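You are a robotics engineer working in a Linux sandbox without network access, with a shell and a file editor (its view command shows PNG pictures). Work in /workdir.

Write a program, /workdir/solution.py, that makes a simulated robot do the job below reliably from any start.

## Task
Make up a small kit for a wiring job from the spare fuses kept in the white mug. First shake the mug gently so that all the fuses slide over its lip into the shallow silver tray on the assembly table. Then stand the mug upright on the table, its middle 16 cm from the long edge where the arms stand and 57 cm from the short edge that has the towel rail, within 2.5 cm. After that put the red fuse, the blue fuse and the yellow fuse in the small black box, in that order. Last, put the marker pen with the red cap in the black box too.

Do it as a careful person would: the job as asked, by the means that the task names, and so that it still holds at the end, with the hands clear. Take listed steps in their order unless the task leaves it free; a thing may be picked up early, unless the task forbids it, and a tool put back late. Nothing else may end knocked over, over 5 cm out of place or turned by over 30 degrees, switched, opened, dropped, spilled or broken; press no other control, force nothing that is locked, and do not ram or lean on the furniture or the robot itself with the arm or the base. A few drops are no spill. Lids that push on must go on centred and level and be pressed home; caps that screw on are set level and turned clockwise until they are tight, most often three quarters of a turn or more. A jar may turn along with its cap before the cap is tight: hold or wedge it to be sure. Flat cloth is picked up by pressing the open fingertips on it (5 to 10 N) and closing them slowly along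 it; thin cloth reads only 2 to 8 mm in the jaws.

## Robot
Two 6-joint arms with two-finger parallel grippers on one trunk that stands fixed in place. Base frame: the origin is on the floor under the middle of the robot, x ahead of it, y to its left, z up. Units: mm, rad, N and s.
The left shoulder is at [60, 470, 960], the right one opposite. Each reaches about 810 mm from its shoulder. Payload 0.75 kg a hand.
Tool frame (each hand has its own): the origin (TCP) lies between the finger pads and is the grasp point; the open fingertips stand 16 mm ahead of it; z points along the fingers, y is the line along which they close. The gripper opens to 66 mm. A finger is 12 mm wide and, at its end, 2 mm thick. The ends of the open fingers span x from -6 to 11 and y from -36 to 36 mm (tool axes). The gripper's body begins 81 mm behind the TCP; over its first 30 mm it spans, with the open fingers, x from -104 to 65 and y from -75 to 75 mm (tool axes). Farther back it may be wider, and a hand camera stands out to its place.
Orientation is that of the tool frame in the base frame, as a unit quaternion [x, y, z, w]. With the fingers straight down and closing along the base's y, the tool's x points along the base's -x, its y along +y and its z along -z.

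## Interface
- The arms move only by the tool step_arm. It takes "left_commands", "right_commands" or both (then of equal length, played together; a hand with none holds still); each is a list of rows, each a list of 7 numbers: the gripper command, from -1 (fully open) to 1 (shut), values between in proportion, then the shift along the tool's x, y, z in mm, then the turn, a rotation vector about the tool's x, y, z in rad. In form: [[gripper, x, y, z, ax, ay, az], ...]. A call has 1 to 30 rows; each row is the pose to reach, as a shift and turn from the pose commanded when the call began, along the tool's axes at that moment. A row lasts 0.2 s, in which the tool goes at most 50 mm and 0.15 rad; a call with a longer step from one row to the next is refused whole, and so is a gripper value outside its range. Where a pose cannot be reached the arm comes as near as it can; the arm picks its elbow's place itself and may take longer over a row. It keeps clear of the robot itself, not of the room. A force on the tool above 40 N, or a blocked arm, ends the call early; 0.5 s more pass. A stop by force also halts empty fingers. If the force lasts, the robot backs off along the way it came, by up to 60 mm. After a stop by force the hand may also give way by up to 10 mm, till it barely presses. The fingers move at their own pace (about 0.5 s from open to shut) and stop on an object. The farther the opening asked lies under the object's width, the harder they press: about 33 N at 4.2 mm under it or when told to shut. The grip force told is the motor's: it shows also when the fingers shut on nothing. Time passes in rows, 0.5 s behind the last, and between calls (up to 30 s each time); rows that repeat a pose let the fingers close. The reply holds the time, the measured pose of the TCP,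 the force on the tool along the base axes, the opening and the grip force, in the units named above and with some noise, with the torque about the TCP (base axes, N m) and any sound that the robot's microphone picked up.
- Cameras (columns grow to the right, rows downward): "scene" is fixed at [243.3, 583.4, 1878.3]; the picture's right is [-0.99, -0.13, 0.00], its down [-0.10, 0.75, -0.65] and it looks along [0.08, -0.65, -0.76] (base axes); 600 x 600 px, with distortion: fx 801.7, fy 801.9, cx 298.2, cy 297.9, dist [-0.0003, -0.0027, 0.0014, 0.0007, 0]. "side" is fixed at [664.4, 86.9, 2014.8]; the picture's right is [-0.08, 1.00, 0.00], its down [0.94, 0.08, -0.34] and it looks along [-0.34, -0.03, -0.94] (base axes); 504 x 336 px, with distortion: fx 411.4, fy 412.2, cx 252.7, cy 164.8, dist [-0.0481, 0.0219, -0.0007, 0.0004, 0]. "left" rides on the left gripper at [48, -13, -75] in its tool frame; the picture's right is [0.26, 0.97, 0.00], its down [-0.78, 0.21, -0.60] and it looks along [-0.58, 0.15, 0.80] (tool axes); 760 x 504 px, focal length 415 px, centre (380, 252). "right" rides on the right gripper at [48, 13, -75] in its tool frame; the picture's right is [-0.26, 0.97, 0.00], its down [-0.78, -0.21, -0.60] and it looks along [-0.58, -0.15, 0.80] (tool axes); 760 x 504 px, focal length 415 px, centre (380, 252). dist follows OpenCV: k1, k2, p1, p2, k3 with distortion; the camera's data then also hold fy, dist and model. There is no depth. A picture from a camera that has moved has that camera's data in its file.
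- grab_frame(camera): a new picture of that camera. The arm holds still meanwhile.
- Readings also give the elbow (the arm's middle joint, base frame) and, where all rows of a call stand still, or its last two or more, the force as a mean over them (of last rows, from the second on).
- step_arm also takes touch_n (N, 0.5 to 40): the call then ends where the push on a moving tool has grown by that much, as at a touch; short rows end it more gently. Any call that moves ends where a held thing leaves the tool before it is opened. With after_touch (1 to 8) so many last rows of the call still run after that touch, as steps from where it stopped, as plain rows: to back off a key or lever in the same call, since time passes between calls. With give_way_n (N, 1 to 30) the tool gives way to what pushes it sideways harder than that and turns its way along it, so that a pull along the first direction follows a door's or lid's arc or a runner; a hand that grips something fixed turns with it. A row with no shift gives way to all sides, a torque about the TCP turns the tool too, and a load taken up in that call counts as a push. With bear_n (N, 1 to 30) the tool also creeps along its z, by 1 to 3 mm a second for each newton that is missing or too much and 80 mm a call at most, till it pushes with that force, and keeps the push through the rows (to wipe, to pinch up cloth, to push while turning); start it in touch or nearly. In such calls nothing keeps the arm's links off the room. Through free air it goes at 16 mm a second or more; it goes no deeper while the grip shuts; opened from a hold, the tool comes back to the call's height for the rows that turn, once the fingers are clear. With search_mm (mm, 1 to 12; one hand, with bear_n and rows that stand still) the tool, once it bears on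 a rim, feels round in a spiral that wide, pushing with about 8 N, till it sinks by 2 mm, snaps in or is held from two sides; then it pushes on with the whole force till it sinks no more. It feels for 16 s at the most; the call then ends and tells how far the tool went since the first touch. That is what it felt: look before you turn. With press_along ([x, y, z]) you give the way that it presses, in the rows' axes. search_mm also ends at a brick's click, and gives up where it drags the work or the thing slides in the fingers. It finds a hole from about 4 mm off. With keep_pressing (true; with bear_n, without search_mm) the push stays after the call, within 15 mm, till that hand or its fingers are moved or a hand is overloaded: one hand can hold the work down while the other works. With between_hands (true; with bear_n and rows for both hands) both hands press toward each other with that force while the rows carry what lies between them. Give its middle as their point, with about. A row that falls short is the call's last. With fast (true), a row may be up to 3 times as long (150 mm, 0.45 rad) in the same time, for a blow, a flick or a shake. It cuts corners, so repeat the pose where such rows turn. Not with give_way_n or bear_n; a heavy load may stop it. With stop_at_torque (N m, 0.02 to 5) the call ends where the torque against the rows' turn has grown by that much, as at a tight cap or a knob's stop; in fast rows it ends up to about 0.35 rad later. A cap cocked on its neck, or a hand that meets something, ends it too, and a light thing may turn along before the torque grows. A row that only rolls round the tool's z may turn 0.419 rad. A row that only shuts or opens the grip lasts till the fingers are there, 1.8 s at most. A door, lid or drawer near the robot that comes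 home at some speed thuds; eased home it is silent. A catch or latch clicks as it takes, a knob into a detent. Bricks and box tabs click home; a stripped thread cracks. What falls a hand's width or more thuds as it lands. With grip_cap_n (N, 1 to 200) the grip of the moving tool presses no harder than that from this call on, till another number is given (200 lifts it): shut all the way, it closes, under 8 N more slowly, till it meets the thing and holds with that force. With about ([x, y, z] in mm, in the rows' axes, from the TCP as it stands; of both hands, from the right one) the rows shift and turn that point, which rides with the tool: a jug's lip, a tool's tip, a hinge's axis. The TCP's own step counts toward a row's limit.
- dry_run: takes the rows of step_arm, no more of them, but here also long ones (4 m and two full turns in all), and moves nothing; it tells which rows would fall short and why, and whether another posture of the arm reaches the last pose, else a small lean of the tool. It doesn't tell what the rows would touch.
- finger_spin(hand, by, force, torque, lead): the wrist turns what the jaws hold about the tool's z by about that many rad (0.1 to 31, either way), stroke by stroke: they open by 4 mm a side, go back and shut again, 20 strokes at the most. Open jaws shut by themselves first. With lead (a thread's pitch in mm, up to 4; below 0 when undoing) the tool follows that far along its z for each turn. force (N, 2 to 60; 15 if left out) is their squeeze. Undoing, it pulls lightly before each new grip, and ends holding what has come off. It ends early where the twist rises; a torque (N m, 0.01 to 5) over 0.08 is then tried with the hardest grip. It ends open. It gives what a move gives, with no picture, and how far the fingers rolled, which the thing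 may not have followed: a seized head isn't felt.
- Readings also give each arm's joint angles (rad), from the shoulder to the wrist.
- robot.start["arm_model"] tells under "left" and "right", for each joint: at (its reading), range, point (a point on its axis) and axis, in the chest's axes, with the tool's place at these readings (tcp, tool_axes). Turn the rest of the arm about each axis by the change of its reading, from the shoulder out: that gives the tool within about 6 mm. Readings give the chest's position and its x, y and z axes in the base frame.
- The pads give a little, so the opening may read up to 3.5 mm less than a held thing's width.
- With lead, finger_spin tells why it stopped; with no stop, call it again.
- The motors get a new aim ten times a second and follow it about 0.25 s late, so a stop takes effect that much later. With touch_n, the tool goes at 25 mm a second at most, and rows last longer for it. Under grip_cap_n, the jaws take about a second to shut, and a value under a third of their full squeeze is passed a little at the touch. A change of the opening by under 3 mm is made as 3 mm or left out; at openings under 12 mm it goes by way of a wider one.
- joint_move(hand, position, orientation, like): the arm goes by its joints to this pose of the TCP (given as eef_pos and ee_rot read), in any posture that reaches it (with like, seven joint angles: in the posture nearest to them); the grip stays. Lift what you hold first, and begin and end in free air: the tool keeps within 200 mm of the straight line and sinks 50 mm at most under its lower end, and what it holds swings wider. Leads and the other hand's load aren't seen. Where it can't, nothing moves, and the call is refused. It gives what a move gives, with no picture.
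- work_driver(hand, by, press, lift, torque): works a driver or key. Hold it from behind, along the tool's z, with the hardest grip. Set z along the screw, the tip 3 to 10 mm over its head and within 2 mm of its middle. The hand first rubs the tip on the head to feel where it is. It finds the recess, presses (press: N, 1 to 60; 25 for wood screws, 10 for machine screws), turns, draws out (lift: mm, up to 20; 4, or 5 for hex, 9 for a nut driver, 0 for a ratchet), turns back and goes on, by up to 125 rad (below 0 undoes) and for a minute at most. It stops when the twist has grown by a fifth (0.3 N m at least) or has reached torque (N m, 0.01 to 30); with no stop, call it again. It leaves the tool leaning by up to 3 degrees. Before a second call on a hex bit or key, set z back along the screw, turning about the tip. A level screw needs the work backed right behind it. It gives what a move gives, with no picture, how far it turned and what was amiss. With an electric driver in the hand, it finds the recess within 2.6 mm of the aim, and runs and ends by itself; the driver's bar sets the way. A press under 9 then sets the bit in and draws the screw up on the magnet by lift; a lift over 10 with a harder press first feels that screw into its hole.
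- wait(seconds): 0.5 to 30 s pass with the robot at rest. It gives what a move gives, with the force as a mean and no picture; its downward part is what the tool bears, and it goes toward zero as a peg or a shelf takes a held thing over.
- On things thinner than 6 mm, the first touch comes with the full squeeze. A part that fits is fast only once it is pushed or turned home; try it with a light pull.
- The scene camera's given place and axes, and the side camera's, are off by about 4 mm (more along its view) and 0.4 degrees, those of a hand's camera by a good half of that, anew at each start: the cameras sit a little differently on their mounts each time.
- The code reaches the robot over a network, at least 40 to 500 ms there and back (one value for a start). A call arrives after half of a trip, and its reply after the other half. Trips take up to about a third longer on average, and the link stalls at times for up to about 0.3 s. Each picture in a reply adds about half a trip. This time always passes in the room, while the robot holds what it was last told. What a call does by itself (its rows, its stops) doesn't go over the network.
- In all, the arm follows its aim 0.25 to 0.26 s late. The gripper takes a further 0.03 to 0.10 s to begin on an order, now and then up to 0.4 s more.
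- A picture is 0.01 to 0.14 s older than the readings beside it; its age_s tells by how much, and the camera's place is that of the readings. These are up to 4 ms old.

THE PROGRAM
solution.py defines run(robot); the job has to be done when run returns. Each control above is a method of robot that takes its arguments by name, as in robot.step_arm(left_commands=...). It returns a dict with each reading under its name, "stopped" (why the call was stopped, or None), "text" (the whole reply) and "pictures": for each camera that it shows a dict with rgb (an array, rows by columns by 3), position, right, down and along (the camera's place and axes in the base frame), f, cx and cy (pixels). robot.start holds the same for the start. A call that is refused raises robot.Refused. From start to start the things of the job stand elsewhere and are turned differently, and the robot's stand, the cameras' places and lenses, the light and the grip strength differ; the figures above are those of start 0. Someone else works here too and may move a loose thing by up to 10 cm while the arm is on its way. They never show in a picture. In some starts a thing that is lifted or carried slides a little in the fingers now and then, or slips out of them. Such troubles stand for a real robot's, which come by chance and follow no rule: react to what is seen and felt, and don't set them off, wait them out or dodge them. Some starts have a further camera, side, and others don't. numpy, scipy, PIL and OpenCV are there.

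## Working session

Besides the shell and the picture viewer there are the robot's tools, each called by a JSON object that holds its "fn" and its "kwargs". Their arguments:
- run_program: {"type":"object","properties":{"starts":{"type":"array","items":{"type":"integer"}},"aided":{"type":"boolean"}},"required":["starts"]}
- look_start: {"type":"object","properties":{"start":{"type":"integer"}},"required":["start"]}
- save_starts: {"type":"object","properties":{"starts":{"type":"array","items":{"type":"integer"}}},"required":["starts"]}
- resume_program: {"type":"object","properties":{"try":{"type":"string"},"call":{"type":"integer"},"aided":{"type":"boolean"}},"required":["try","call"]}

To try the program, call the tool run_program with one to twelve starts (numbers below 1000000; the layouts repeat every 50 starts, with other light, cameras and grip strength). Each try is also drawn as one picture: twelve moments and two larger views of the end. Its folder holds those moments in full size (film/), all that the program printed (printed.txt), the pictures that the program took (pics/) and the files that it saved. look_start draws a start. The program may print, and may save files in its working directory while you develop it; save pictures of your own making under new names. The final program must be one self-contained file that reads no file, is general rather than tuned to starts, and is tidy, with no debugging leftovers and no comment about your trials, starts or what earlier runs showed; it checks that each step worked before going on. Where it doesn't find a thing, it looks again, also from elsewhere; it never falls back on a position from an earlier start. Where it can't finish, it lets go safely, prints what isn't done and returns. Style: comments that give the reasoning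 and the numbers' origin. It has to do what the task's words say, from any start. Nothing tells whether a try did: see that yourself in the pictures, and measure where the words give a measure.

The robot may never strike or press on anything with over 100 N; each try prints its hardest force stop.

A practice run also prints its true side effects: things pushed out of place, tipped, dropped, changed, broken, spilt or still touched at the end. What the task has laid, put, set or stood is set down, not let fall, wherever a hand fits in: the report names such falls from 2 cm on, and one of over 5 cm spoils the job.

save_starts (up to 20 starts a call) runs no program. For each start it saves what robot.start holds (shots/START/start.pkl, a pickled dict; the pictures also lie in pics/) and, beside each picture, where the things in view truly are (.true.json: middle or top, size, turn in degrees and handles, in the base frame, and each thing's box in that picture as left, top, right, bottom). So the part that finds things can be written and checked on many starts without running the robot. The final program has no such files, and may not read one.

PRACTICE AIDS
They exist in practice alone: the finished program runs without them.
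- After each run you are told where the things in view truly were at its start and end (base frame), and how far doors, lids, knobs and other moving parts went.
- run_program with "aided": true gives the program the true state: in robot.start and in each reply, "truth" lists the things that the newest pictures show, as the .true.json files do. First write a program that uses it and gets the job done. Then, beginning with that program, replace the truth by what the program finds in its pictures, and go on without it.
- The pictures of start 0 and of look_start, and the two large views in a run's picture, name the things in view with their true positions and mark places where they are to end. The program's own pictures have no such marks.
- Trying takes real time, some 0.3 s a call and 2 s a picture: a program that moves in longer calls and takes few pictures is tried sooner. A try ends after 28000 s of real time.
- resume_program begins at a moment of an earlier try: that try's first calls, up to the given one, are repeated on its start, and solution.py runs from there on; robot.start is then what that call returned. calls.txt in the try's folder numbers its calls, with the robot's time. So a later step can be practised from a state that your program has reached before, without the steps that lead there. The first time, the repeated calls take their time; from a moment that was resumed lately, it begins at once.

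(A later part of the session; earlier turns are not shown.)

{"fn": "run_program", "kwargs": {"starts": [36,37,39,41,42,43,44,45,46,48,49,52], "aided": true}}

```text
start 36: the program ran to its end; ended at 635 s after 288 calls; force stops 1, the hardest at 40 N; side effects: none; picture: runs/028_start36/film.png
truly, at the start (base frame, mm): mug middle [362.0, 180.0, 967.0], turned -180.0 degrees; parts tray middle [395.0, 5.0, 935.0], turned 102.0 degrees; assembly table top [632.0, -173.0, 920.0], turned -90.0 degrees; fuse middle [382.0, 168.0, 931.0], turned -90.0 degrees; parts tray middle [403.0, -304.0, 947.0], turned -15.0 degrees; fuse middle [382.0, 193.0, 936.0], turned -90.0 degrees; fuse middle [382.0, 195.0, 943.0], turned -98.0 degrees; marker pen middle [253.0, -123.0, 929.0], turned 121.0 degrees; sponge middle [535.0, -350.0, 936.0]; spanner middle [525.0, 70.0, 923.0], turned -86.0 degrees; radiator cap middle [520.0, 485.0, 935.0], turned -10.0 degrees; test port plug middle [650.0, 125.0, 973.0], turned -90.0 degrees; fitted oil filter middle [650.0, 40.0, 1028.0], turned -90.0 degrees; piston middle [620.0, -230.0, 972.0], turned -70.0 degrees
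truly, at the end (base frame, mm): mug middle [367.0, 180.0, 967.0], turned -171.0 degrees; parts tray middle [400.0, 11.0, 935.0], turned 103.0 degrees; assembly table top [632.0, -173.0, 920.0], turned -90.0 degrees; fuse middle [413.0, -296.0, 928.0], turned -74.0 degrees; parts tray middle [402.0, -298.0, 947.0], turned -18.0 degrees; fuse middle [376.0, -269.0, 928.0], turned -44.0 degrees; fuse middle [412.0, -330.0, 928.0], turned 18.0 degrees; marker pen middle [409.0, -301.0, 941.0], turned 28.0 degrees; radiator cap middle [520.0, 485.0, 935.0], turned -10.0 degrees; cap tester pump handle middle [606.0, 570.0, 1063.0], turned to -0.0 degrees (shut 0.0, open 35.0); sponge middle [535.0, -350.0, 936.0]; cap tester bleed button middle [584.0, 614.0, 941.0], slid to -0.0 (shut 0.0, open 6.0); radiator cap middle [670.0, 485.0, 935.0], turned 10.0 degrees; piston middle [620.0, -230.0, 972.0], turned -70.0 degrees
truly, parts that move: cap tester pump handle turns from 0 (shut) to 35 (open) degrees: -0 at the start, -0 to -0 on the way, -0 at the end; cap tester bleed button slides from 0 (shut) to 6 (open) mm: -0 at the start, -0 to -0 on the way, -0 at the end; ring filer crank turns from 0 (shut) to 360 (open) degrees: 0 at the start, 0 to 0 on the way, 0 at the end
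All done. setbacks 1
RESULT mug axis [5.8 3. ] cpu 180 setbacks 1

start 37: the program ran to its end; ended at 605 s after 257 calls; force stops 0; side effects: none; picture: runs/028_start37/film.png
truly, at the start (base frame, mm): mug middle [412.0, 130.0, 967.0], turned -180.0 degrees; parts tray middle [447.0, -54.0, 935.0], turned 10.0 degrees; assembly table top [682.0, -223.0, 920.0], turned -90.0 degrees; fuse middle [432.0, 118.0, 931.0], turned -90.0 degrees; parts tray middle [429.0, -313.0, 947.0], turned 78.0 degrees; fuse middle [432.0, 145.0, 943.0], turned -98.0 degrees; marker pen middle [313.0, -148.0, 929.0], turned -110.0 degrees; radiator cap middle [570.0, 435.0, 935.0], turned -10.0 degrees; sponge middle [585.0, -400.0, 936.0]; cap tester bleed button middle [634.0, 564.0, 941.0], slid to -0.0 (shut 0.0, open 6.0); fuel injector middle [575.0, -170.0, 995.0], turned -90.0 degrees
truly, at the end (base frame, mm): mug middle [418.0, 122.0, 967.0], turned -168.0 degrees; parts tray middle [448.0, -55.0, 935.0], turned 10.0 degrees; assembly table top [682.0, -223.0, 920.0], turned -90.0 degrees; fuse middle [435.0, -313.0, 928.0], turned -73.0 degrees; parts tray middle [429.0, -313.0, 947.0], turned 78.0 degrees; fuse middle [400.0, -279.0, 938.0], turned 64.0 degrees; fuse middle [436.0, -350.0, 928.0], turned 7.0 degrees; marker pen middle [434.0, -313.0, 941.0], turned -143.0 degrees; radiator cap middle [570.0, 435.0, 935.0], turned -10.0 degrees; sponge middle [585.0, -400.0, 936.0]; fuel injector middle [575.0, -170.0, 995.0], turned -90.0 degrees
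truly, parts that move: cap tester bleed button slides from 0 (shut) to 6 (open) mm: -0 at the start, -0 to -0 on the way, -0 at the end; cap tester pump handle turns from 0 (shut) to 35 (open) degrees: -0 at the start, -0 to -0 on the way, -0 at the end; ring filer crank turns from 0 (shut) to 360 (open) degrees: 0 at the start, 0 to 0 on the way, 0 at the end
All done. setbacks 1
RESULT mug axis [ 6.6 -4. ] cpu 181 setbacks 1

start 39: the program ran to its end; ended at 556 s after 240 calls; force stops 0; side effects: none; picture: runs/028_start39/film.png
truly, at the start (base frame, mm): mug middle [412.0, 80.0, 967.0], turned -180.0 degrees; parts tray middle [430.0, -90.0, 935.0], turned -90.0 degrees; assembly table top [682.0, -272.0, 920.0], turned -90.0 degrees; fuse middle [432.0, 68.0, 931.0], turned -90.0 degrees; parts tray middle [386.0, -358.0, 947.0], turned 134.0 degrees; fuse middle [432.0, 95.0, 943.0], turned -98.0 degrees; marker pen middle [335.0, -83.0, 929.0], turned 79.0 degrees; sponge middle [585.0, -450.0, 936.0]; fuel injector middle [575.0, -220.0, 995.0], turned -90.0 degrees; piston middle [670.0, -330.0, 972.0], turned -70.0 degrees; spanner middle [575.0, -30.0, 923.0], turned -86.0 degrees
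truly, at the end (base frame, mm): mug middle [419.0, 85.0, 967.0], turned 172.0 degrees; parts tray middle [427.0, -89.0, 935.0], turned -90.0 degrees; assembly table top [682.0, -272.0, 920.0], turned -90.0 degrees; fuse middle [401.0, -364.0, 928.0], turned -127.0 degrees; parts tray middle [388.0, -357.0, 947.0], turned 134.0 degrees; fuse middle [371.0, -335.0, 928.0], turned 129.0 degrees; fuse middle [367.0, -378.0, 928.0], turned 129.0 degrees; marker pen middle [389.0, -358.0, 941.0], turned -2.0 degrees; sponge middle [585.0, -450.0, 936.0]; radiator cap middle [570.0, 385.0, 935.0], turned -10.0 degrees; cap tester pump handle middle [656.0, 470.0, 1063.0], turned to -0.0 degrees (shut 0.0, open 35.0); cap tester bleed button middle [634.0, 514.0, 941.0], slid to -0.0 (shut 0.0, open 6.0); fuel injector middle [575.0, -220.0, 995.0], turned -90.0 degrees; piston middle [670.0, -330.0, 972.0], turned -70.0 degrees
truly, parts that move: cap tester pump handle turns from 0 (shut) to 35 (open) degrees: -0 at the start, -0 to -0 on the way, -0 at the end; cap tester bleed button slides from 0 (shut) to 6 (open) mm: -0 at the start, -0 to -0 on the way, -0 at the end; ring filer crank turns from 0 (shut) to 360 (open) degrees: 0 at the start, 0 to 0 on the way, 0 at the end
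All done. setbacks 0
RESULT mug axis [7.8 1.4] cpu 148 setbacks 0

start 41: the program ran to its end; ended at 628 s after 273 calls; force stops 0; side effects: none; picture: runs/028_start41/film.png
truly, at the start (base frame, mm): mug middle [462.0, 130.0, 967.0], turned -180.0 degrees; parts tray middle [501.0, -32.0, 935.0], turned -93.0 degrees; assembly table top [732.0, -223.0, 920.0], turned -90.0 degrees; fuse middle [482.0, 118.0, 931.0], turned -90.0 degrees; parts tray middle [466.0, -321.0, 947.0], turned 165.0 degrees; fuse middle [482.0, 143.0, 936.0], turned -90.0 degrees; fuse middle [482.0, 145.0, 943.0], turned -98.0 degrees; marker pen middle [356.0, -81.0, 929.0], turned -126.0 degrees; radiator cap middle [620.0, 435.0, 935.0], turned -10.0 degrees; sponge middle [635.0, -400.0, 936.0]; cap tester pump handle middle [706.0, 520.0, 1063.0], turned to -0.0 degrees (shut 0.0, open 35.0)
truly, at the end (base frame, mm): mug middle [468.0, 117.0, 967.0], turned -157.0 degrees; parts tray middle [501.0, -32.0, 935.0], turned -92.0 degrees; assembly table top [732.0, -223.0, 920.0], turned -90.0 degrees; fuse middle [469.0, -317.0, 928.0], turned 10.0 degrees; parts tray middle [467.0, -321.0, 947.0], turned 165.0 degrees; fuse middle [494.0, -345.0, 928.0], turned -142.0 degrees; fuse middle [433.0, -349.0, 938.0], turned -125.0 degrees; marker pen middle [465.0, -315.0, 941.0], turned 124.0 degrees; radiator cap middle [620.0, 435.0, 935.0], turned -10.0 degrees; sponge middle [635.0, -400.0, 936.0]; cap tester pump handle middle [706.0, 520.0, 1063.0], turned to -0.0 degrees (shut 0.0, open 35.0)
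truly, parts that move: cap tester pump handle turns from 0 (shut) to 35 (open) degrees: -0 at the start, -0 to -0 on the way, -0 at the end; cap tester bleed button slides from 0 (shut) to 6 (open) mm: -0 at the start, -0 to -0 on the way, -0 at the end; ring filer crank turns from 0 (shut) to 360 (open) degrees: 0 at the start, 0 to 0 on the way, 0 at the end
All done. setbacks 0
RESULT mug axis [ 5.5 -5.6] cpu 164 setbacks 0

start 42: the program ran to its end; ended at 556 s after 262 calls; force stops 0; side effects: none; picture: runs/028_start42/film.png
truly, at the start (base frame, mm): mug middle [462.0, 80.0, 967.0], turned -180.0 degrees; parts tray middle [489.0, -76.0, 935.0], turned -166.0 degrees; assembly table top [732.0, -272.0, 920.0], turned -90.0 degrees; fuse middle [482.0, 68.0, 931.0], turned -90.0 degrees; parts tray middle [458.0, -358.0, 947.0], turned -127.0 degrees; fuse middle [482.0, 93.0, 936.0], turned -90.0 degrees; fuse middle [482.0, 95.0, 943.0], turned -98.0 degrees; marker pen middle [346.0, -151.0, 929.0], turned -70.0 degrees; radiator cap middle [620.0, 385.0, 935.0], turned -10.0 degrees; sponge middle [635.0, -450.0, 936.0]; cap tester pump handle middle [706.0, 470.0, 1063.0], turned to -0.0 degrees (shut 0.0, open 35.0); cap tester bleed button middle [684.0, 514.0, 941.0], slid to -0.0 (shut 0.0, open 6.0); fuel injector middle [625.0, -220.0, 995.0], turned -90.0 degrees
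truly, at the end (base frame, mm): mug middle [466.0, 87.0, 967.0], turned 169.0 degrees; parts tray middle [484.0, -68.0, 935.0], turned -168.0 degrees; assembly table top [732.0, -272.0, 920.0], turned -90.0 degrees; fuse middle [457.0, -364.0, 928.0], turned -162.0 degrees; parts tray middle [460.0, -362.0, 947.0], turned -126.0 degrees; fuse middle [486.0, -336.0, 928.0], turned -46.0 degrees; fuse middle [461.0, -399.0, 928.0], turned -174.0 degrees; marker pen middle [460.0, -366.0, 941.0], turned -169.0 degrees; radiator cap middle [620.0, 385.0, 935.0], turned -10.0 degrees; sponge middle [635.0, -450.0, 936.0]; cap tester pump handle middle [706.0, 470.0, 1063.0], turned to -0.0 degrees (shut 0.0, open 35.0); cap tester bleed button middle [684.0, 514.0, 941.0], slid to -0.0 (shut 0.0, open 6.0); fuel injector middle [625.0, -220.0, 995.0], turned -90.0 degrees
truly, parts that move: cap tester pump handle turns from 0 (shut) to 35 (open) degrees: -0 at the start, -0 to -0 on the way, -0 at the end; cap tester bleed button slides from 0 (shut) to 6 (open) mm: -0 at the start, -0 to -0 on the way, -0 at the end; ring filer crank turns from 0 (shut) to 360 (open) degrees: 0 at the start, 0 to 0 on the way, 0 at the end
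All done. setbacks 1
RESULT mug axis [4.7 2.4] cpu 168 setbacks 1

start 43: the program ran to its end; ended at 615 s after 264 calls; force stops 0; side effects: none; picture: runs/028_start43/film.png
truly, at the start (base frame, mm): mug middle [462.0, 130.0, 967.0], turned -180.0 degrees; parts tray middle [512.0, -64.0, 935.0], turned 90.0 degrees; assembly table top [732.0, -223.0, 920.0], turned -90.0 degrees; fuse middle [482.0, 118.0, 931.0], turned -90.0 degrees; parts tray middle [455.0, -349.0, 947.0], turned -169.0 degrees; fuse middle [482.0, 143.0, 936.0], turned -90.0 degrees; fuse middle [482.0, 145.0, 943.0], turned -98.0 degrees; marker pen middle [362.0, -55.0, 929.0], turned -75.0 degrees; radiator cap middle [620.0, 435.0, 935.0], turned -10.0 degrees; sponge middle [635.0, -400.0, 936.0]; cap tester pump handle middle [706.0, 520.0, 1063.0], turned to -0.0 degrees (shut 0.0, open 35.0)
truly, at the end (base frame, mm): mug middle [469.0, 118.0, 967.0], turned -156.0 degrees; parts tray middle [518.0, -63.0, 935.0], turned 91.0 degrees; assembly table top [732.0, -223.0, 920.0], turned -90.0 degrees; fuse middle [470.0, -342.0, 928.0], turned 119.0 degrees; parts tray middle [455.0, -348.0, 947.0], turned -170.0 degrees; fuse middle [443.0, -376.0, 928.0], turned 91.0 degrees; fuse middle [421.0, -334.0, 928.0], turned 105.0 degrees; marker pen middle [458.0, -343.0, 941.0], turned 148.0 degrees; radiator cap middle [620.0, 435.0, 935.0], turned -10.0 degrees; sponge middle [635.0, -400.0, 936.0]; cap tester pump handle middle [706.0, 520.0, 1063.0], turned to -0.0 degrees (shut 0.0, open 35.0)
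truly, parts that move: cap tester pump handle turns from 0 (shut) to 35 (open) degrees: -0 at the start, -0 to -0 on the way, -0 at the end; cap tester bleed button slides from 0 (shut) to 6 (open) mm: -0 at the start, -0 to -0 on the way, -0 at the end; ring filer crank turns from 0 (shut) to 360 (open) degrees: 0 at the start, 0 to 0 on the way, 0 at the end
All done. setbacks 1
RESULT mug axis [ 6.4 -4.3] cpu 188 setbacks 1

start 44: the program ran to its end; ended at 842 s after 346 calls; force stops 0; side effects: none; picture: runs/028_start44/film.png
truly, at the start (base frame, mm): mug middle [362.0, 180.0, 967.0], turned -180.0 degrees; parts tray middle [381.0, -13.0, 935.0], turned 87.0 degrees; assembly table top [632.0, -173.0, 920.0], turned -90.0 degrees; fuse middle [382.0, 168.0, 931.0], turned -90.0 degrees; parts tray middle [354.0, -308.0, 947.0], turned -80.0 degrees; fuse middle [382.0, 193.0, 936.0], turned -90.0 degrees; fuse middle [382.0, 195.0, 943.0], turned -98.0 degrees; marker pen middle [256.0, -40.0, 929.0], turned -55.0 degrees; sponge middle [535.0, -350.0, 936.0]; spanner middle [525.0, 70.0, 923.0], turned -86.0 degrees; fitted oil filter middle [650.0, 40.0, 1028.0], turned -90.0 degrees; test port plug middle [650.0, 125.0, 973.0], turned -90.0 degrees; fuel injector middle [525.0, -120.0, 995.0], turned -90.0 degrees; piston middle [620.0, -230.0, 972.0], turned -70.0 degrees
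truly, at the end (base frame, mm): mug middle [373.0, 161.0, 967.0], turned -144.0 degrees; parts tray middle [382.0, -12.0, 935.0], turned 87.0 degrees; assembly table top [632.0, -173.0, 920.0], turned -90.0 degrees; fuse middle [359.0, -309.0, 928.0], turned -165.0 degrees; parts tray middle [354.0, -308.0, 947.0], turned -80.0 degrees; fuse middle [340.0, -281.0, 928.0], turned 15.0 degrees; fuse middle [364.0, -341.0, 932.0], turned -165.0 degrees; marker pen middle [348.0, -301.0, 940.0], turned -122.0 degrees; radiator cap middle [520.0, 485.0, 935.0], turned -10.0 degrees; cap tester pump handle middle [606.0, 570.0, 1063.0], turned to -0.0 degrees (shut 0.0, open 35.0); sponge middle [535.0, -350.0, 936.0]; cap tester bleed button middle [584.0, 614.0, 941.0], slid to -0.0 (shut 0.0, open 6.0); piston middle [620.0, -230.0, 972.0], turned -70.0 degrees
truly, parts that move: cap tester pump handle turns from 0 (shut) to 35 (open) degrees: -0 at the start, -0 to -0 on the way, -0 at the end; cap tester bleed button slides from 0 (shut) to 6 (open) mm: -0 at the start, -0 to -0 on the way, -0 at the end; ring filer crank turns from 0 (shut) to 360 (open) degrees: 0 at the start, 0 to 0 on the way, 0 at the end
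All done. setbacks 5
RESULT mug axis [ 8.4 -7.8] cpu 218 setbacks 5

start 45: the program ran to its end; ended at 527 s after 245 calls; force stops 0; side effects: none; picture: runs/028_start45/film.png
truly, at the start (base frame, mm): mug middle [362.0, 180.0, 967.0], turned -180.0 degrees; parts tray middle [415.0, 17.0, 935.0], turned -106.0 degrees; assembly table top [632.0, -173.0, 920.0], turned -90.0 degrees; fuse middle [382.0, 168.0, 931.0], turned -90.0 degrees; parts tray middle [295.0, -188.0, 947.0], turned -144.0 degrees; fuse middle [382.0, 193.0, 936.0], turned -90.0 degrees; fuse middle [382.0, 195.0, 943.0], turned -98.0 degrees; marker pen middle [244.0, 81.0, 929.0], turned -101.0 degrees; sponge middle [535.0, -350.0, 936.0]; radiator cap middle [520.0, 485.0, 935.0], turned -10.0 degrees; spanner middle [525.0, 70.0, 923.0], turned -86.0 degrees; cap tester pump handle middle [606.0, 570.0, 1063.0], turned to -0.0 degrees (shut 0.0, open 35.0); test port plug middle [650.0, 125.0, 973.0], turned -90.0 degrees; piston middle [620.0, -230.0, 972.0], turned -70.0 degrees
truly, at the end (base frame, mm): mug middle [366.0, 176.0, 967.0], turned -171.0 degrees; parts tray middle [414.0, 15.0, 935.0], turned -106.0 degrees; assembly table top [632.0, -173.0, 920.0], turned -90.0 degrees; fuse middle [295.0, -188.0, 928.0], turned -53.0 degrees; parts tray middle [293.0, -188.0, 947.0], turned -143.0 degrees; fuse middle [259.0, -173.0, 928.0], turned 35.0 degrees; fuse middle [324.0, -201.0, 932.0], turned -145.0 degrees; marker pen middle [289.0, -187.0, 940.0], turned -100.0 degrees; radiator cap middle [520.0, 485.0, 935.0], turned -10.0 degrees; cap tester pump handle middle [606.0, 570.0, 1063.0], turned to -0.0 degrees (shut 0.0, open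 35.0); sponge middle [535.0, -350.0, 936.0]; cap tester bleed button middle [584.0, 614.0, 941.0], slid to -0.0 (shut 0.0, open 6.0); radiator cap middle [670.0, 485.0, 935.0], turned 10.0 degrees; piston middle [620.0, -230.0, 972.0], turned -70.0 degrees
truly, parts that move: cap tester pump handle turns from 0 (shut) to 35 (open) degrees: -0 at the start, -0 to -0 on the way, -0 at the end; cap tester bleed button slides from 0 (shut) to 6 (open) mm: -0 at the start, -0 to -0 on the way, -0 at the end; ring filer crank turns from 0 (shut) to 360 (open) degrees: 0 at the start, 0 to 0 on the way, 0 at the end
All done. setbacks 0
RESULT mug axis [ 4.8 -1. ] cpu 152 setbacks 0

start 46: the program ran to its end; ended at 616 s after 269 calls; force stops 0; side effects: none; picture: runs/028_start46/film.png
truly, at the start (base frame, mm): mug middle [412.0, 130.0, 967.0], turned -180.0 degrees; parts tray middle [460.0, -37.0, 935.0], turned -89.0 degrees; assembly table top [682.0, -223.0, 920.0], turned -90.0 degrees; fuse middle [432.0, 118.0, 931.0], turned -90.0 degrees; parts tray middle [333.0, -226.0, 947.0], turned -77.0 degrees; fuse middle [432.0, 143.0, 936.0], turned -90.0 degrees; fuse middle [432.0, 145.0, 943.0], turned -98.0 degrees; marker pen middle [325.0, -64.0, 929.0], turned 87.0 degrees; sponge middle [585.0, -400.0, 936.0]; spanner middle [575.0, 20.0, 923.0], turned -86.0 degrees; fuel injector middle [575.0, -170.0, 995.0], turned -90.0 degrees
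truly, at the end (base frame, mm): mug middle [416.0, 118.0, 967.0], turned -151.0 degrees; parts tray middle [461.0, -36.0, 935.0], turned -89.0 degrees; assembly table top [682.0, -223.0, 920.0], turned -90.0 degrees; fuse middle [352.0, -221.0, 928.0], turned 53.0 degrees; parts tray middle [339.0, -224.0, 947.0], turned -79.0 degrees; fuse middle [312.0, -200.0, 928.0], turned 53.0 degrees; fuse middle [362.0, -262.0, 928.0], turned -68.0 degrees; marker pen middle [348.0, -226.0, 941.0], turned 64.0 degrees; radiator cap middle [570.0, 435.0, 935.0], turned -10.0 degrees; sponge middle [585.0, -400.0, 936.0]; fuel injector middle [575.0, -170.0, 995.0], turned -90.0 degrees
truly, parts that move: cap tester pump handle turns from 0 (shut) to 35 (open) degrees: -0 at the start, -0 to -0 on the way, -0 at the end; cap tester bleed button slides from 0 (shut) to 6 (open) mm: -0 at the start, -0 to -0 on the way, -0 at the end; ring filer crank turns from 0 (shut) to 360 (open) degrees: 0 at the start, 0 to 0 on the way, 0 at the end
All done. setbacks 0
RESULT mug axis [ 2.6 -2.8] cpu 189 setbacks 0

start 48: the program ran to its end; ended at 752 s after 356 calls; force stops 0; side effects: none; picture: runs/028_start48/film.png
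truly, at the start (base frame, mm): mug middle [412.0, 130.0, 967.0], turned -180.0 degrees; parts tray middle [430.0, -13.0, 935.0], turned -27.0 degrees; assembly table top [682.0, -223.0, 920.0], turned -90.0 degrees; fuse middle [432.0, 118.0, 931.0], turned -90.0 degrees; parts tray middle [405.0, -231.0, 947.0], turned 107.0 degrees; fuse middle [432.0, 143.0, 936.0], turned -90.0 degrees; fuse middle [432.0, 145.0, 943.0], turned -98.0 degrees; marker pen middle [300.0, -35.0, 929.0], turned 94.0 degrees; sponge middle [585.0, -400.0, 936.0]; spanner middle [575.0, 20.0, 923.0], turned -86.0 degrees; fuel injector middle [575.0, -170.0, 995.0], turned -90.0 degrees; radiator cap middle [570.0, 435.0, 935.0], turned -10.0 degrees
truly, at the end (base frame, mm): mug middle [415.0, 122.0, 967.0], turned -171.0 degrees; parts tray middle [431.0, -12.0, 935.0], turned -27.0 degrees; assembly table top [682.0, -223.0, 920.0], turned -90.0 degrees; fuse middle [431.0, -250.0, 928.0], turned -131.0 degrees; parts tray middle [411.0, -228.0, 947.0], turned 107.0 degrees; fuse middle [403.0, -208.0, 928.0], turned 34.0 degrees; fuse middle [384.0, -246.0, 928.0], turned -69.0 degrees; marker pen middle [414.0, -231.0, 940.0], turned 66.0 degrees; radiator cap middle [570.0, 435.0, 935.0], turned -10.0 degrees; sponge middle [585.0, -400.0, 936.0]; cap tester pump handle middle [656.0, 520.0, 1063.0], turned to -0.0 degrees (shut 0.0, open 35.0); cap tester bleed button middle [634.0, 564.0, 941.0], slid to -0.0 (shut 0.0, open 6.0); fuel injector middle [575.0, -170.0, 995.0], turned -90.0 degrees
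truly, parts that move: cap tester pump handle turns from 0 (shut) to 35 (open) degrees: -0 at the start, -0 to -0 on the way, -0 at the end; cap tester bleed button slides from 0 (shut) to 6 (open) mm: -0 at the start, -0 to -0 on the way, -0 at the end; ring filer crank turns from 0 (shut) to 360 (open) degrees: 0 at the start, 0 to 0 on the way, 0 at the end
All done. setbacks 0
RESULT mug axis [ 3.8 -5. ] cpu 227 setbacks 0

start 49: the program ran to its end; ended at 567 s after 264 calls; force stops 1, the hardest at 40 N; side effects: none; picture: runs/028_start49/film.png
truly, at the start (base frame, mm): mug middle [412.0, 80.0, 967.0], turned -180.0 degrees; parts tray middle [445.0, -61.0, 935.0], turned -25.0 degrees; assembly table top [682.0, -272.0, 920.0], turned -90.0 degrees; fuse middle [432.0, 68.0, 931.0], turned -90.0 degrees; parts tray middle [414.0, -328.0, 947.0], turned -114.0 degrees; fuse middle [432.0, 93.0, 936.0], turned -90.0 degrees; fuse middle [432.0, 95.0, 943.0], turned -98.0 degrees; marker pen middle [303.0, -118.0, 929.0], turned -92.0 degrees; cap tester pump handle middle [656.0, 470.0, 1063.0], turned to -0.0 degrees (shut 0.0, open 35.0); radiator cap middle [570.0, 385.0, 935.0], turned -10.0 degrees; fuel injector middle [575.0, -220.0, 995.0], turned -90.0 degrees; cap tester bleed button middle [634.0, 514.0, 941.0], slid to -0.0 (shut 0.0, open 6.0); spanner middle [575.0, -30.0, 923.0], turned -86.0 degrees
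truly, at the end (base frame, mm): mug middle [413.0, 86.0, 967.0], turned 171.0 degrees; parts tray middle [445.0, -61.0, 935.0], turned -25.0 degrees; assembly table top [682.0, -272.0, 920.0], turned -90.0 degrees; fuse middle [425.0, -325.0, 939.0], turned -142.0 degrees; parts tray middle [418.0, -331.0, 947.0], turned -114.0 degrees; fuse middle [394.0, -350.0, 938.0], turned 131.0 degrees; fuse middle [436.0, -360.0, 940.0], turned 97.0 degrees; marker pen middle [426.0, -329.0, 964.0], turned 106.0 degrees; sponge middle [585.0, -450.0, 936.0]; radiator cap middle [570.0, 385.0, 935.0], turned -10.0 degrees; cap tester pump handle middle [656.0, 470.0, 1063.0], turned to -0.0 degrees (shut 0.0, open 35.0); cap tester bleed button middle [634.0, 514.0, 941.0], slid to -0.0 (shut 0.0, open 6.0); fuel injector middle [575.0, -220.0, 995.0], turned -90.0 degrees; piston middle [670.0, -330.0, 972.0], turned -70.0 degrees
truly, parts that move: cap tester pump handle turns from 0 (shut) to 35 (open) degrees: -0 at the start, -0 to -0 on the way, -0 at the end; cap tester bleed button slides from 0 (shut) to 6 (open) mm: -0 at the start, -0 to -0 on the way, -0 at the end; ring filer crank turns from 0 (shut) to 360 (open) degrees: 0 at the start, 0 to 0 on the way, 0 at the end
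All done. setbacks 1
RESULT mug axis [1.8 2. ] cpu 159 setbacks 1

start 52: the program ran to its end; ended at 1011 s after 399 calls; force stops 0; side effects: none; picture: runs/028_start52/film.png
truly, at the start (base frame, mm): mug middle [412.0, 130.0, 967.0], turned -180.0 degrees; parts tray middle [383.0, 21.0, 935.0], turned 179.0 degrees; assembly table top [682.0, -223.0, 920.0], turned -90.0 degrees; fuse middle [432.0, 118.0, 931.0], turned -90.0 degrees; parts tray middle [387.0, -331.0, 947.0], turned 92.0 degrees; fuse middle [432.0, 143.0, 936.0], turned -90.0 degrees; fuse middle [432.0, 145.0, 943.0], turned -98.0 degrees; marker pen middle [327.0, -144.0, 929.0], turned -83.0 degrees; sponge middle [585.0, -400.0, 936.0]; spanner middle [575.0, 20.0, 923.0], turned -86.0 degrees; fuel injector middle [575.0, -170.0, 995.0], turned -90.0 degrees
truly, at the end (base frame, mm): mug middle [414.0, 127.0, 967.0], turned -150.0 degrees; parts tray middle [440.0, 3.0, 935.0], turned 178.0 degrees; assembly table top [682.0, -223.0, 920.0], turned -90.0 degrees; fuse middle [384.0, -332.0, 928.0], turned -2.0 degrees; parts tray middle [383.0, -331.0, 947.0], turned 91.0 degrees; fuse middle [389.0, -292.0, 928.0], turned -94.0 degrees; fuse middle [348.0, -346.0, 928.0], turned 87.0 degrees; marker pen middle [381.0, -329.0, 941.0], turned -132.0 degrees; sponge middle [585.0, -400.0, 936.0]; fuel injector middle [575.0, -170.0, 995.0], turned -90.0 degrees
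truly, parts that move: cap tester pump handle turns from 0 (shut) to 35 (open) degrees: -0 at the start, -0 to -0 on the way, -0 at the end; cap tester bleed button slides from 0 (shut) to 6 (open) mm: -0 at the start, -0 to -0 on the way, -0 at the end; ring filer crank turns from 0 (shut) to 360 (open) degrees: 0 at the start, 0 to 0 on the way, 0 at the end
All done. setbacks 2
RESULT mug axis [0.5 6.5] cpu 278 setbacks 2
```

```bash
cd /workdir; for s in 36 37 42 43 44 49 52; do echo "== $s"; grep -n -i "setback" runs/028_start$s/log.txt | cut -c1-200; done; cat dev/ev.sh; cat dev/lg.sh
```

```text
== 36
372: 367.6  PRINT Setback: the right arm was stopped: stopped in row 4 (right hand): the force on the tool passed its limit at 40 N (the readings are from after the stop); the commanded pose is now th
== 37
192: 191.9  PRINT Setback: a finger landed beside the red fuse on something else
== 42
377: 343.9  PRINT Setback: the right arm was stopped: stopped in row 8 (right hand): the held thing left the tool; the commanded pose is now the measured one
== 43
196: 191.4  PRINT Setback: a finger landed beside the blue fuse on something else
== 44
50:  46.2  PRINT Setback: the mug has been moved
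88:  83.0  PRINT Setback: the mug has been moved
122: 115.1  PRINT Setback: the mug isn't where it was
160: 148.7  PRINT Setback: the mug has been moved
206: 198.3  PRINT Setback: the fingers missed the handle
== 49
503: 498.7  PRINT Setback: the right arm was stopped: stopped in row 2 (right hand): the force on the tool passed its limit at 40 N (the readings are from after the stop); the commanded pose is now th
== 52
75:  73.9  PRINT Setback: the tray seems to have been moved
289: 313.9  PRINT Setback: the fingers didn't close on the red fuse alone
#!/bin/bash
# ev.sh run [n] : the events of a run
grep -E "PRINT|MOVED| take | draw_out | put |TRUE fuses|press =|heard|take_mug \[|mug_shift =|${3:-ZZZZ}" /workdir/runs/$1/log.txt | sed -E 's/ +/ /g; s/\.0([],)])/\1/g' | cut -c1-${W:-140} | awk '{k=$0; sub(/^ *[0-9.]+ /,"",k); if(k ~ /^TRUE/){ if(k!=p) print; p=k} else print}' | head -${2:-40}
#!/bin/bash
# lg.sh run from to [all]
awk -v a=${2:-0} -v b=${3:-99999} '$1+0>=a && $1+0<=b' /workdir/runs/$1/log.txt | { [ -n "$4" ] && cat || grep -v -E '^ *[0-9.]+ +\.[0-9]+ (l|r|PIC)|viewpoint =|locate |settled|survey '; } | sed -E 's/ +/ /g; s/\[ /[/g' | cut -c1-${W:-200}
```

```bash
cd /workdir && cat src/50_plans.py src/30_model.py
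```

```text
# ---------------------------------------------------------------------------------- planning

# A pose of the tool, and how it is reached: along the tool's own axis, which keeps the goal in the
# camera's view, and straight down for the last `rise` mm.
Plan = namedtuple("Plan", "cost place axes opening rise")
RISE = 20.0

# Ways to hold loose things: the line to close along, the middle of the hold, its width and its cost.
HOLDS = {**dict.fromkeys(FUSES, [((1, 0, 0), (0, 0, 0), 29, 0), ((0, 1, 0), (0, BLADE / 2, 0), 32, 0.7),
                                 ((0, 0, 1), (0, 0, 0), 16, 0)]),    # 8 mm thick, and it may lean
         "pen": [((0, 1, 0), (0, 0, 0), 18, 0)]}
WIDTHS = {**dict.fromkeys(FUSES, (29, 32, 8)), "pen": (17,)}
PAD = np.array([3.2, 0.0, 12.0])              # the middle of the last 8 mm of the pads (tool frame)


def way_back(axes, rise, distance):
    """The shift from a planned pose to where the tool is this far before it."""
    up = np.interp(distance, (0, rise, 5 * rise), (0, rise, 0))
    return up * UP - (distance - up) * axes[..., 2]


class Planner:
    """Chooses poses and paths for an arm among these solids. After a setback, `variety` adds random
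    costs, so that the next go differs from the last."""

    def __init__(self, arm, solids, variety=0.0):
        self.arm, self.solids, self.variety = arm, solids, variety

    def cheapest(self, places, axes, cost, opening, rise=RISE, stops=(0, 8, 20, 45, 80), room=0.0):
        """The best of these poses, counting the worst that is met at the stops on the way to them.
        A hand that leans on its back brings its housing down, by more if it is truly tilted."""
        points, stops = self.arm.points(opening, spare=22), [places + way_back(axes, rise, stop) for stop in stops]
        cost = cost + self.variety * RANDOM.random(len(places))
        cost = cost + np.max([strain(self.arm.joints(stop, axes)) for stop in stops], axis=0)
        best = Plan(np.inf, *[None] * 4)
        for few in np.array_split(np.argsort(cost), len(cost) // 300 + 1):
            if cost[few[0]] >= best.cost:
                break
            total = cost[few] + np.max([crowding(self.solids, points, stop[few], axes[few], room) for stop in stops], axis=0)
            i = few[total.argmin()]
            best = min(best, Plan(total.min(), places[i], axes[i], opening, rise), key=lambda plan: plan.cost)
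        return best

    def path_cost(self, joints, room):
        """The cost of each path in [path, step, joint]."""
        steps = joints.reshape(-1, 6)
        cost = strain(steps) + crowding(self.solids, self.arm.points(self.arm.width), *self.arm.poses(steps), room)
        cost = cost.reshape(joints.shape[:2])
        return cost.max(axis=1) + 3 * cost.mean(axis=1)

    def route(self, place, axes):
        """A path in joint angles to a pose, lifted from the shoulder as far as things are in the way."""
        share, rises = np.linspace(0, 1, 25)[:, None], np.array([0, 0.07, 0.15, 0.25, 0.4])
        path = self.arm.at + share ** 2 * (3 - 2 * share) * (self.arm.joints(place, axes) - self.arm.at)
        paths = path + np.multiply.outer(rises, np.sin(np.pi * share) * [0, -1, 0, 0, 0, 0])
        return paths[np.argmin(self.path_cost(paths, 15) + 4 * rises), 1:]

    def viewpoint(self, target, distance, slant):
        """A pose that shows the target over the fingertips, seen at about `slant` from the vertical."""
        ray = np.array([0, -0.2, 0.98]) @ self.arm.eye_axes
        turn, pitch, spin = grid(range(-90, 91, 15), range(30, 121, 6), range(-90, 91, 30)).T * DEGREE
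        axes = tool_axes(heading_of(target - self.arm.shoulder) + turn, pitch) @ rot(np.outer(spin, UP))
        eyes = target - distance * axes @ ray
        cost = ((np.arccos(-(axes @ ray)[:, 2]) - slant) / 0.25) ** 2 + turn ** 2 + spin ** 2
        return self.cheapest(eyes - axes @ self.arm.eye, axes, cost, OPEN, stops=[0], room=25)

    def grasp(self, name, fit):
        """Fingertips astride a fuse or the pen, as deep as its underside. A leaning tool reaches
        farther; tight jaws, a skew or a hold off the middle get past walls and neighbours."""
        (centre, frame), plans = pose_of(name, fit), []
        itself = [solid._replace(margin=3, weight=5) for solid in solids_of(name, centre, frame)]
        approach = Planner(self.arm, self.solids + itself, self.variety)
        bottom = (centre + outline(name) @ frame.T)[:, 2].min()
        for line_of_hold, middle, width, price in HOLDS[name]:
            closing, middle = frame @ line_of_hold, centre + frame @ middle
            slope = np.arcsin(closing[2])
            if abs(slope) > 50 * DEGREE:
                continue
            flip, skew, lean, slide, follow = grid((-90, 90), range(-42, 43, 7), range(-50, 51, 10), (-5, 0, 5),
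                                                   (0, 1) if abs(slope) > 0.1 else [0]).T
            heading = heading_of(closing) + (flip + skew) * DEGREE
            axes = (rot(np.outer(follow * slope, flat(heading_of(closing) - np.pi / 2)))
                    @ tool_axes(heading, (90 - lean) * DEGREE))
            places = middle + slide[:, None] * flat(heading) - axes @ PAD
            tips = (axes[:, 2] @ finger_corners(width, [0]).reshape(-1, 3).T).min(axis=1)
            places[:, 2] = max(bottom, middle[2] - abs(closing[2]) * width / 2 - 8) - tips
            cost = price + (skew / 12) ** 2 + (lean / 35) ** 2 + (slide / 7) ** 2 + ((1 - follow) * slope / 0.25) ** 2
            jaws = grid((-2.5, 9), np.linspace(-1, 1, 11) * (width / 2 + 4), (8, 14))
            cost += np.maximum(crowding(self.solids, jaws, places, axes) - 5, 0)    # what else lies between would come along
            plans += [approach.cheapest(places, axes, cost + tight, width + 2 * clearance)
                      for clearance, tight in ((12, 0.5), (8, 0), (4, 1))]
        return min(plans, key=lambda plan: plan.cost)

    def fingertip(self, fit, shift):
        """Shut fingertips on top of a fuse, once it lies flat, where they can draw it along by `shift`."""
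        turn, lean, x, y = grid(range(-90, 91, 15), range(0, 46, 5), (-7, 0, 7), (-5, 0, 5)).T
        axes = tool_axes(heading_of(fit.place - self.arm.shoulder) + turn * DEGREE, (90 - lean) * DEGREE)
        tips = fit.place + np.c_[x, y, 0 * x] @ fit.axes.T
        tips[:, 2] = fit.place[2] + (outline("red fuse") @ fit.axes[2]).min() + FUSE_BODY[2]
        places = tips - axes @ (7, 0, 16)
        cost = (lean / 35) ** 2 + (x / 10) ** 2 + (y / 7) ** 2 + 15 * ramp(lean, 38, 48)    # from 45 degrees they slide off
        cost += crowding(self.solids, self.arm.points(0), places + shift, axes) + strain(self.arm.joints(places + shift + RISE * UP, axes))
        return self.cheapest(places, axes, cost, 0, room=3)

    def wall(self, tray, shift):
        """Fingertips astride a wall of the tray, where they can slide it by `shift`."""
        quarter, share, flip, lean = grid(range(0, 360, 90), np.linspace(-0.7, 0.7, 8), (-90, 90), range(0, 51, 10)).T
        rim = (flat(quarter * DEGREE) + share[:, None] * flat((quarter + 90) * DEGREE)) * (TRAY_SIZE - WALL) / 2
        axes = tool_axes(tray.heading + (quarter + flip) * DEGREE, (90 - lean) * DEGREE)
        places = tray.place + rim @ rot(tray.heading * UP).T + (TRAY_SIZE[2] - 12) * UP - axes @ PAD
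        cost = (lean / 35) ** 2 + share ** 2 + strain(self.arm.joints(places + shift, axes))
        return self.cheapest(places, axes, cost, 22, rise=30)

    def drop(self, name, fit, toward):
        """A pose that lays what is held on the floor of the tray or the box, rather near `toward`."""
        arm, floor = self.arm, fit.place + FLOOR * UP
        if arm.held == "pen":    # longer than the box: 42 degrees leave it 5 mm to each wall
            turn, dip = grid((-138, -42, 42, 138), range(-12, 13, 4)).T
            places, axes = arm.holding_at(floor, rot(np.outer(fit.heading + turn * DEGREE, UP)) @ rot(np.outer(dip * DEGREE, [0, 1, 0])))
            cost, floor = (dip / 5) ** 2, floor + 12 * UP    # just clear of the fuses that lie flat
        else:
            x, y, turn, lean = grid(range(-36, 37, 9), range(-36, 37, 9), range(-105, 106, 15), range(0, 61, 15)).T
            axes = tool_axes(heading_of(floor - arm.shoulder) + turn * DEGREE, (90 - lean) * DEGREE)
            spots = floor + np.c_[x, y, 0 * x] @ rot(fit.heading * UP).T
            places = spots - axes @ arm.grip[0]
            cost = 8 * (1 - (axes @ arm.grip[1])[:, 2, 2] ** 2) + length(spots - toward) / 40
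            cost += 100 * (gap(room_in(name, fit), spots + 50 * UP) > -20)
        lowest = np.vstack([arm.load_points(), finger_corners(arm.width, [0]).reshape(-1, 3)])
        places[:, 2] = floor[2] - (axes[:, 2] @ lowest.T).min(axis=1)
        cost += 0.2 * length(arm.joints(places, axes) - arm.at)
        return self.cheapest(places, axes, cost, arm.width + 8, 200, room=0 if arm.held == "pen" else 7)

    def handle(self, mug):
        """One finger through the mug's handle and one outside it, so that the lip stays free and a
        mug that slides still hangs on a finger."""
        side, pitch = grid((-90, 90), (24, 30, 38, 46)).T * DEGREE
        axes = tool_axes(mug.heading + side, pitch)
        places = mug.place + 72 * flat(mug.heading) + 56 * UP - 2 * axes[..., 2]
        return self.cheapest(places, axes, (pitch / DEGREE - 30) ** 2 / 100, 28, rise=0)

    def pour(self, stance, tray):
        """The stances from which to shake the mug over the tray, coming from `stance`.

        The lip hangs 35 mm short of the tray's middle, since the fuses slide on by about as much,
        and goes to and fro along the tray, so that they don't land in a heap.
        """
        way, spin = grid(stance[2] / DEGREE + np.arange(-120, 121, 10), range(-30, 31, 10)).T * DEGREE
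        lips = tray.place - 35 * flat(way)
        stances = np.stack([np.c_[(lips + (-1) ** i * 14 * flat(tray.heading))[:, :2], way, spin, np.full(len(way), tilt)]
                            for i, tilt in enumerate(SHAKE_TILTS)], axis=1)
        path = np.concatenate([np.linspace(stance, stances[:, 0], 10, axis=1), stances[:, 1:]], axis=1)
        joints = self.arm.joints(*self.arm.holding_at(*mug_poses(path.reshape(-1, 5)))).reshape(len(way), -1, 6)
        cost = (self.path_cost(joints, 0) + 20 * (abs(np.diff(joints, axis=1)).max(axis=(1, 2)) > 0.8)
                + (spin / 0.4) ** 2 + 2 * np.sin(way - tray.heading) ** 2
                + 9 * ramp(joints[..., 2].min(axis=1), 1.2, 0.6) ** 2)    # the load adds to the friction
        return stances[cost.argmin()], cost.min()


# The mug's wall is level at 90 degrees, and by 130 even a fuse that doesn't hop slides down it.
SHAKE_TILTS = np.array([84, 98, 106, 114, 122, 130]) * DEGREE


def mug_poses(stances):
    """Poses of the mug for stances, which are rows of: x and y of the lip's lowest point, the heading
    to pour along, the handle's turn from the top, and the tilt. The mug stays just over the tray's rim."""
    x, y, way, spin, tilt = np.transpose(stances)
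    axes = tool_axes(way, tilt - np.pi / 2)
    height = TABLE + TRAY_SIZE[2] + 15 + MUG_HEIGHT * np.maximum(np.cos(tilt), 0) + 15 * ramp(tilt, 1.6, 1.2)
    return np.c_[x, y, height] - axes @ (MUG_RADIUS, 0, MUG_HEIGHT), axes @ rot(np.outer(np.pi + spin, UP))


def upright_stance(place, heading):
    return np.r_[(place - MUG_RADIUS * flat(heading))[:2], wrap(heading - np.pi), 0, 0]


# ------------------------------------------------------------- what the hand must keep clear of


def walls(size):
    """The four walls of a tray, thickened outward so that no finger slips through unnoticed."""
    outs = [flat(quarter * np.pi / 2) for quarter in range(4)]
    return [Solid(out * (size / 2 - WALL + 4) + size / 2 * UP, np.where(abs(out) > 0.5, 4, size / 2), 5, 10)
            for out in outs]


SIZES = {"tray": TRAY_SIZE, "box": BOX_SIZE}
PARTS = {
    **{name: [Solid(0 * UP, FUSE_BODY / 2 - 0.5, 3, 5), Solid((0, 16, 0), (11.5, BLADE / 2, 3.5), 3, 5)]
       for name in FUSES},
    "tray": walls(TRAY_SIZE),
    "box": walls(BOX_SIZE),
    "mug": [Solid(UP * MUG_HEIGHT / 2, UP * MUG_HEIGHT / 2, 18, 30, MUG_RADIUS), Solid((58, 0, 48), (19, 7, 37), 18, 30)],
    "pen": [Solid(0 * UP, PEN_SIZE / 2, 16, 20)],    # a knock may roll it off the table
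    # The table, a little sunk since fingertips may touch it, and the other tools and parts, which
    # stand from 290 mm behind its edge on and are up to 150 mm tall.
    "edge": [Solid((0, 0, -110), (2000, 2000, 100), 5, 20), Solid((590, 0, 50), (300, 2000, 100), 10, 4)],
}


def pose_of(name, fit):
    """The pose that a fit stands for. The round pen's roll about its own axis means nothing."""
    if name == "pen":
        along = fit.axes[:, 0]
        return fit.place, rot(heading_of(along) * UP) @ rot([0, -np.arcsin(along[2]), 0])
    return fit.place, fit.axes if name in FUSES else rot(fit.heading * UP)


def apparent_pose(tcp, fit):
    """A standing thing's pose with the lean that the hand's tilt error lends it."""
    return tcp + rot(fit.tilt) @ (fit.place - tcp), fit.axes


def fit_of(place, axes):
    tilt = np.cross(UP, axes[:, 2])
    tilt *= np.arctan2(length(tilt), axes[2, 2]) / (length(tilt) + 1e-9)
    return Fit(place, heading_of(rot(-tilt) @ axes[:, 0]), tilt)


def room_in(name, fit):
    """The space over the floor of the tray or the box, 100 mm high."""
    return Solid(fit.place + (FLOOR + 50) * UP, np.r_[SIZES[name][:2] / 2 - WALL, 50], axes=rot(fit.heading * UP))


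def hide_walls(view, name, fit):
    """Covers those walls of the tray or the box that stand between the camera and its floor."""
    size = SIZES[name]
    for quarter in range(4):
        out, along = flat(quarter * np.pi / 2), flat((quarter + 1) * np.pi / 2)
        corners = grid(abs(out) @ size / 2 - [0, WALL], np.array([-1, 1]) * (abs(along) @ size / 2), (0, size[2]))
        frame = rot(fit.heading * UP) @ np.c_[out, along, UP]
        if (view.eye - fit.place) @ frame[:, 0] > corners[:, 0].min():
            view.cover(fit.place + corners @ frame.T, 3)


def hand_points(opening, spare):
    """Points on the fingers, their rail, the wrist, and the housing on the hand's back, which is
    made larger by `spare` (tool frame)."""
    return np.vstack([finger_corners(opening, (0, 5, 10, 16, 23, 31, 42, 50, 58, 72)).reshape(-1, 3),
                      grid((-30, 33), range(-75, 76, 25), (-72, -105)), grid((-35, 35), (-35, 35), (-150, -200)),
                      grid(np.linspace(-104 - spare, -46, 4), (-25, 0, 25), (-88 + spare / 2, -130))])


def hand_solids(place, axes):
    """A hand as something for the other one to keep well away from."""
    return [Solid(place + axes @ middle, half, 45, 30, 0, axes)
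            for middle, half in (((0, 0, -28), (25, 50, 44)), ((-20, 0, -140), (85, 75, 68)))]


def solids_of(name, place, axes):
    return [part._replace(middle=place + axes @ part.middle, axes=axes) for part in PARTS[name]]


def crowding(solids, points, places, axes, room=0.0):
    """Cost of having these points at each pose; `room` widens all margins."""
    points = np.float32(places[:, None] + points @ np.swapaxes(axes, -1, -2))
    cost = np.zeros(len(places))
    for solid in solids:
        cost += solid.weight * np.maximum(1 - gap(solid, points).min(axis=1) / (solid.margin + room), 0) ** 2
    return cost
```

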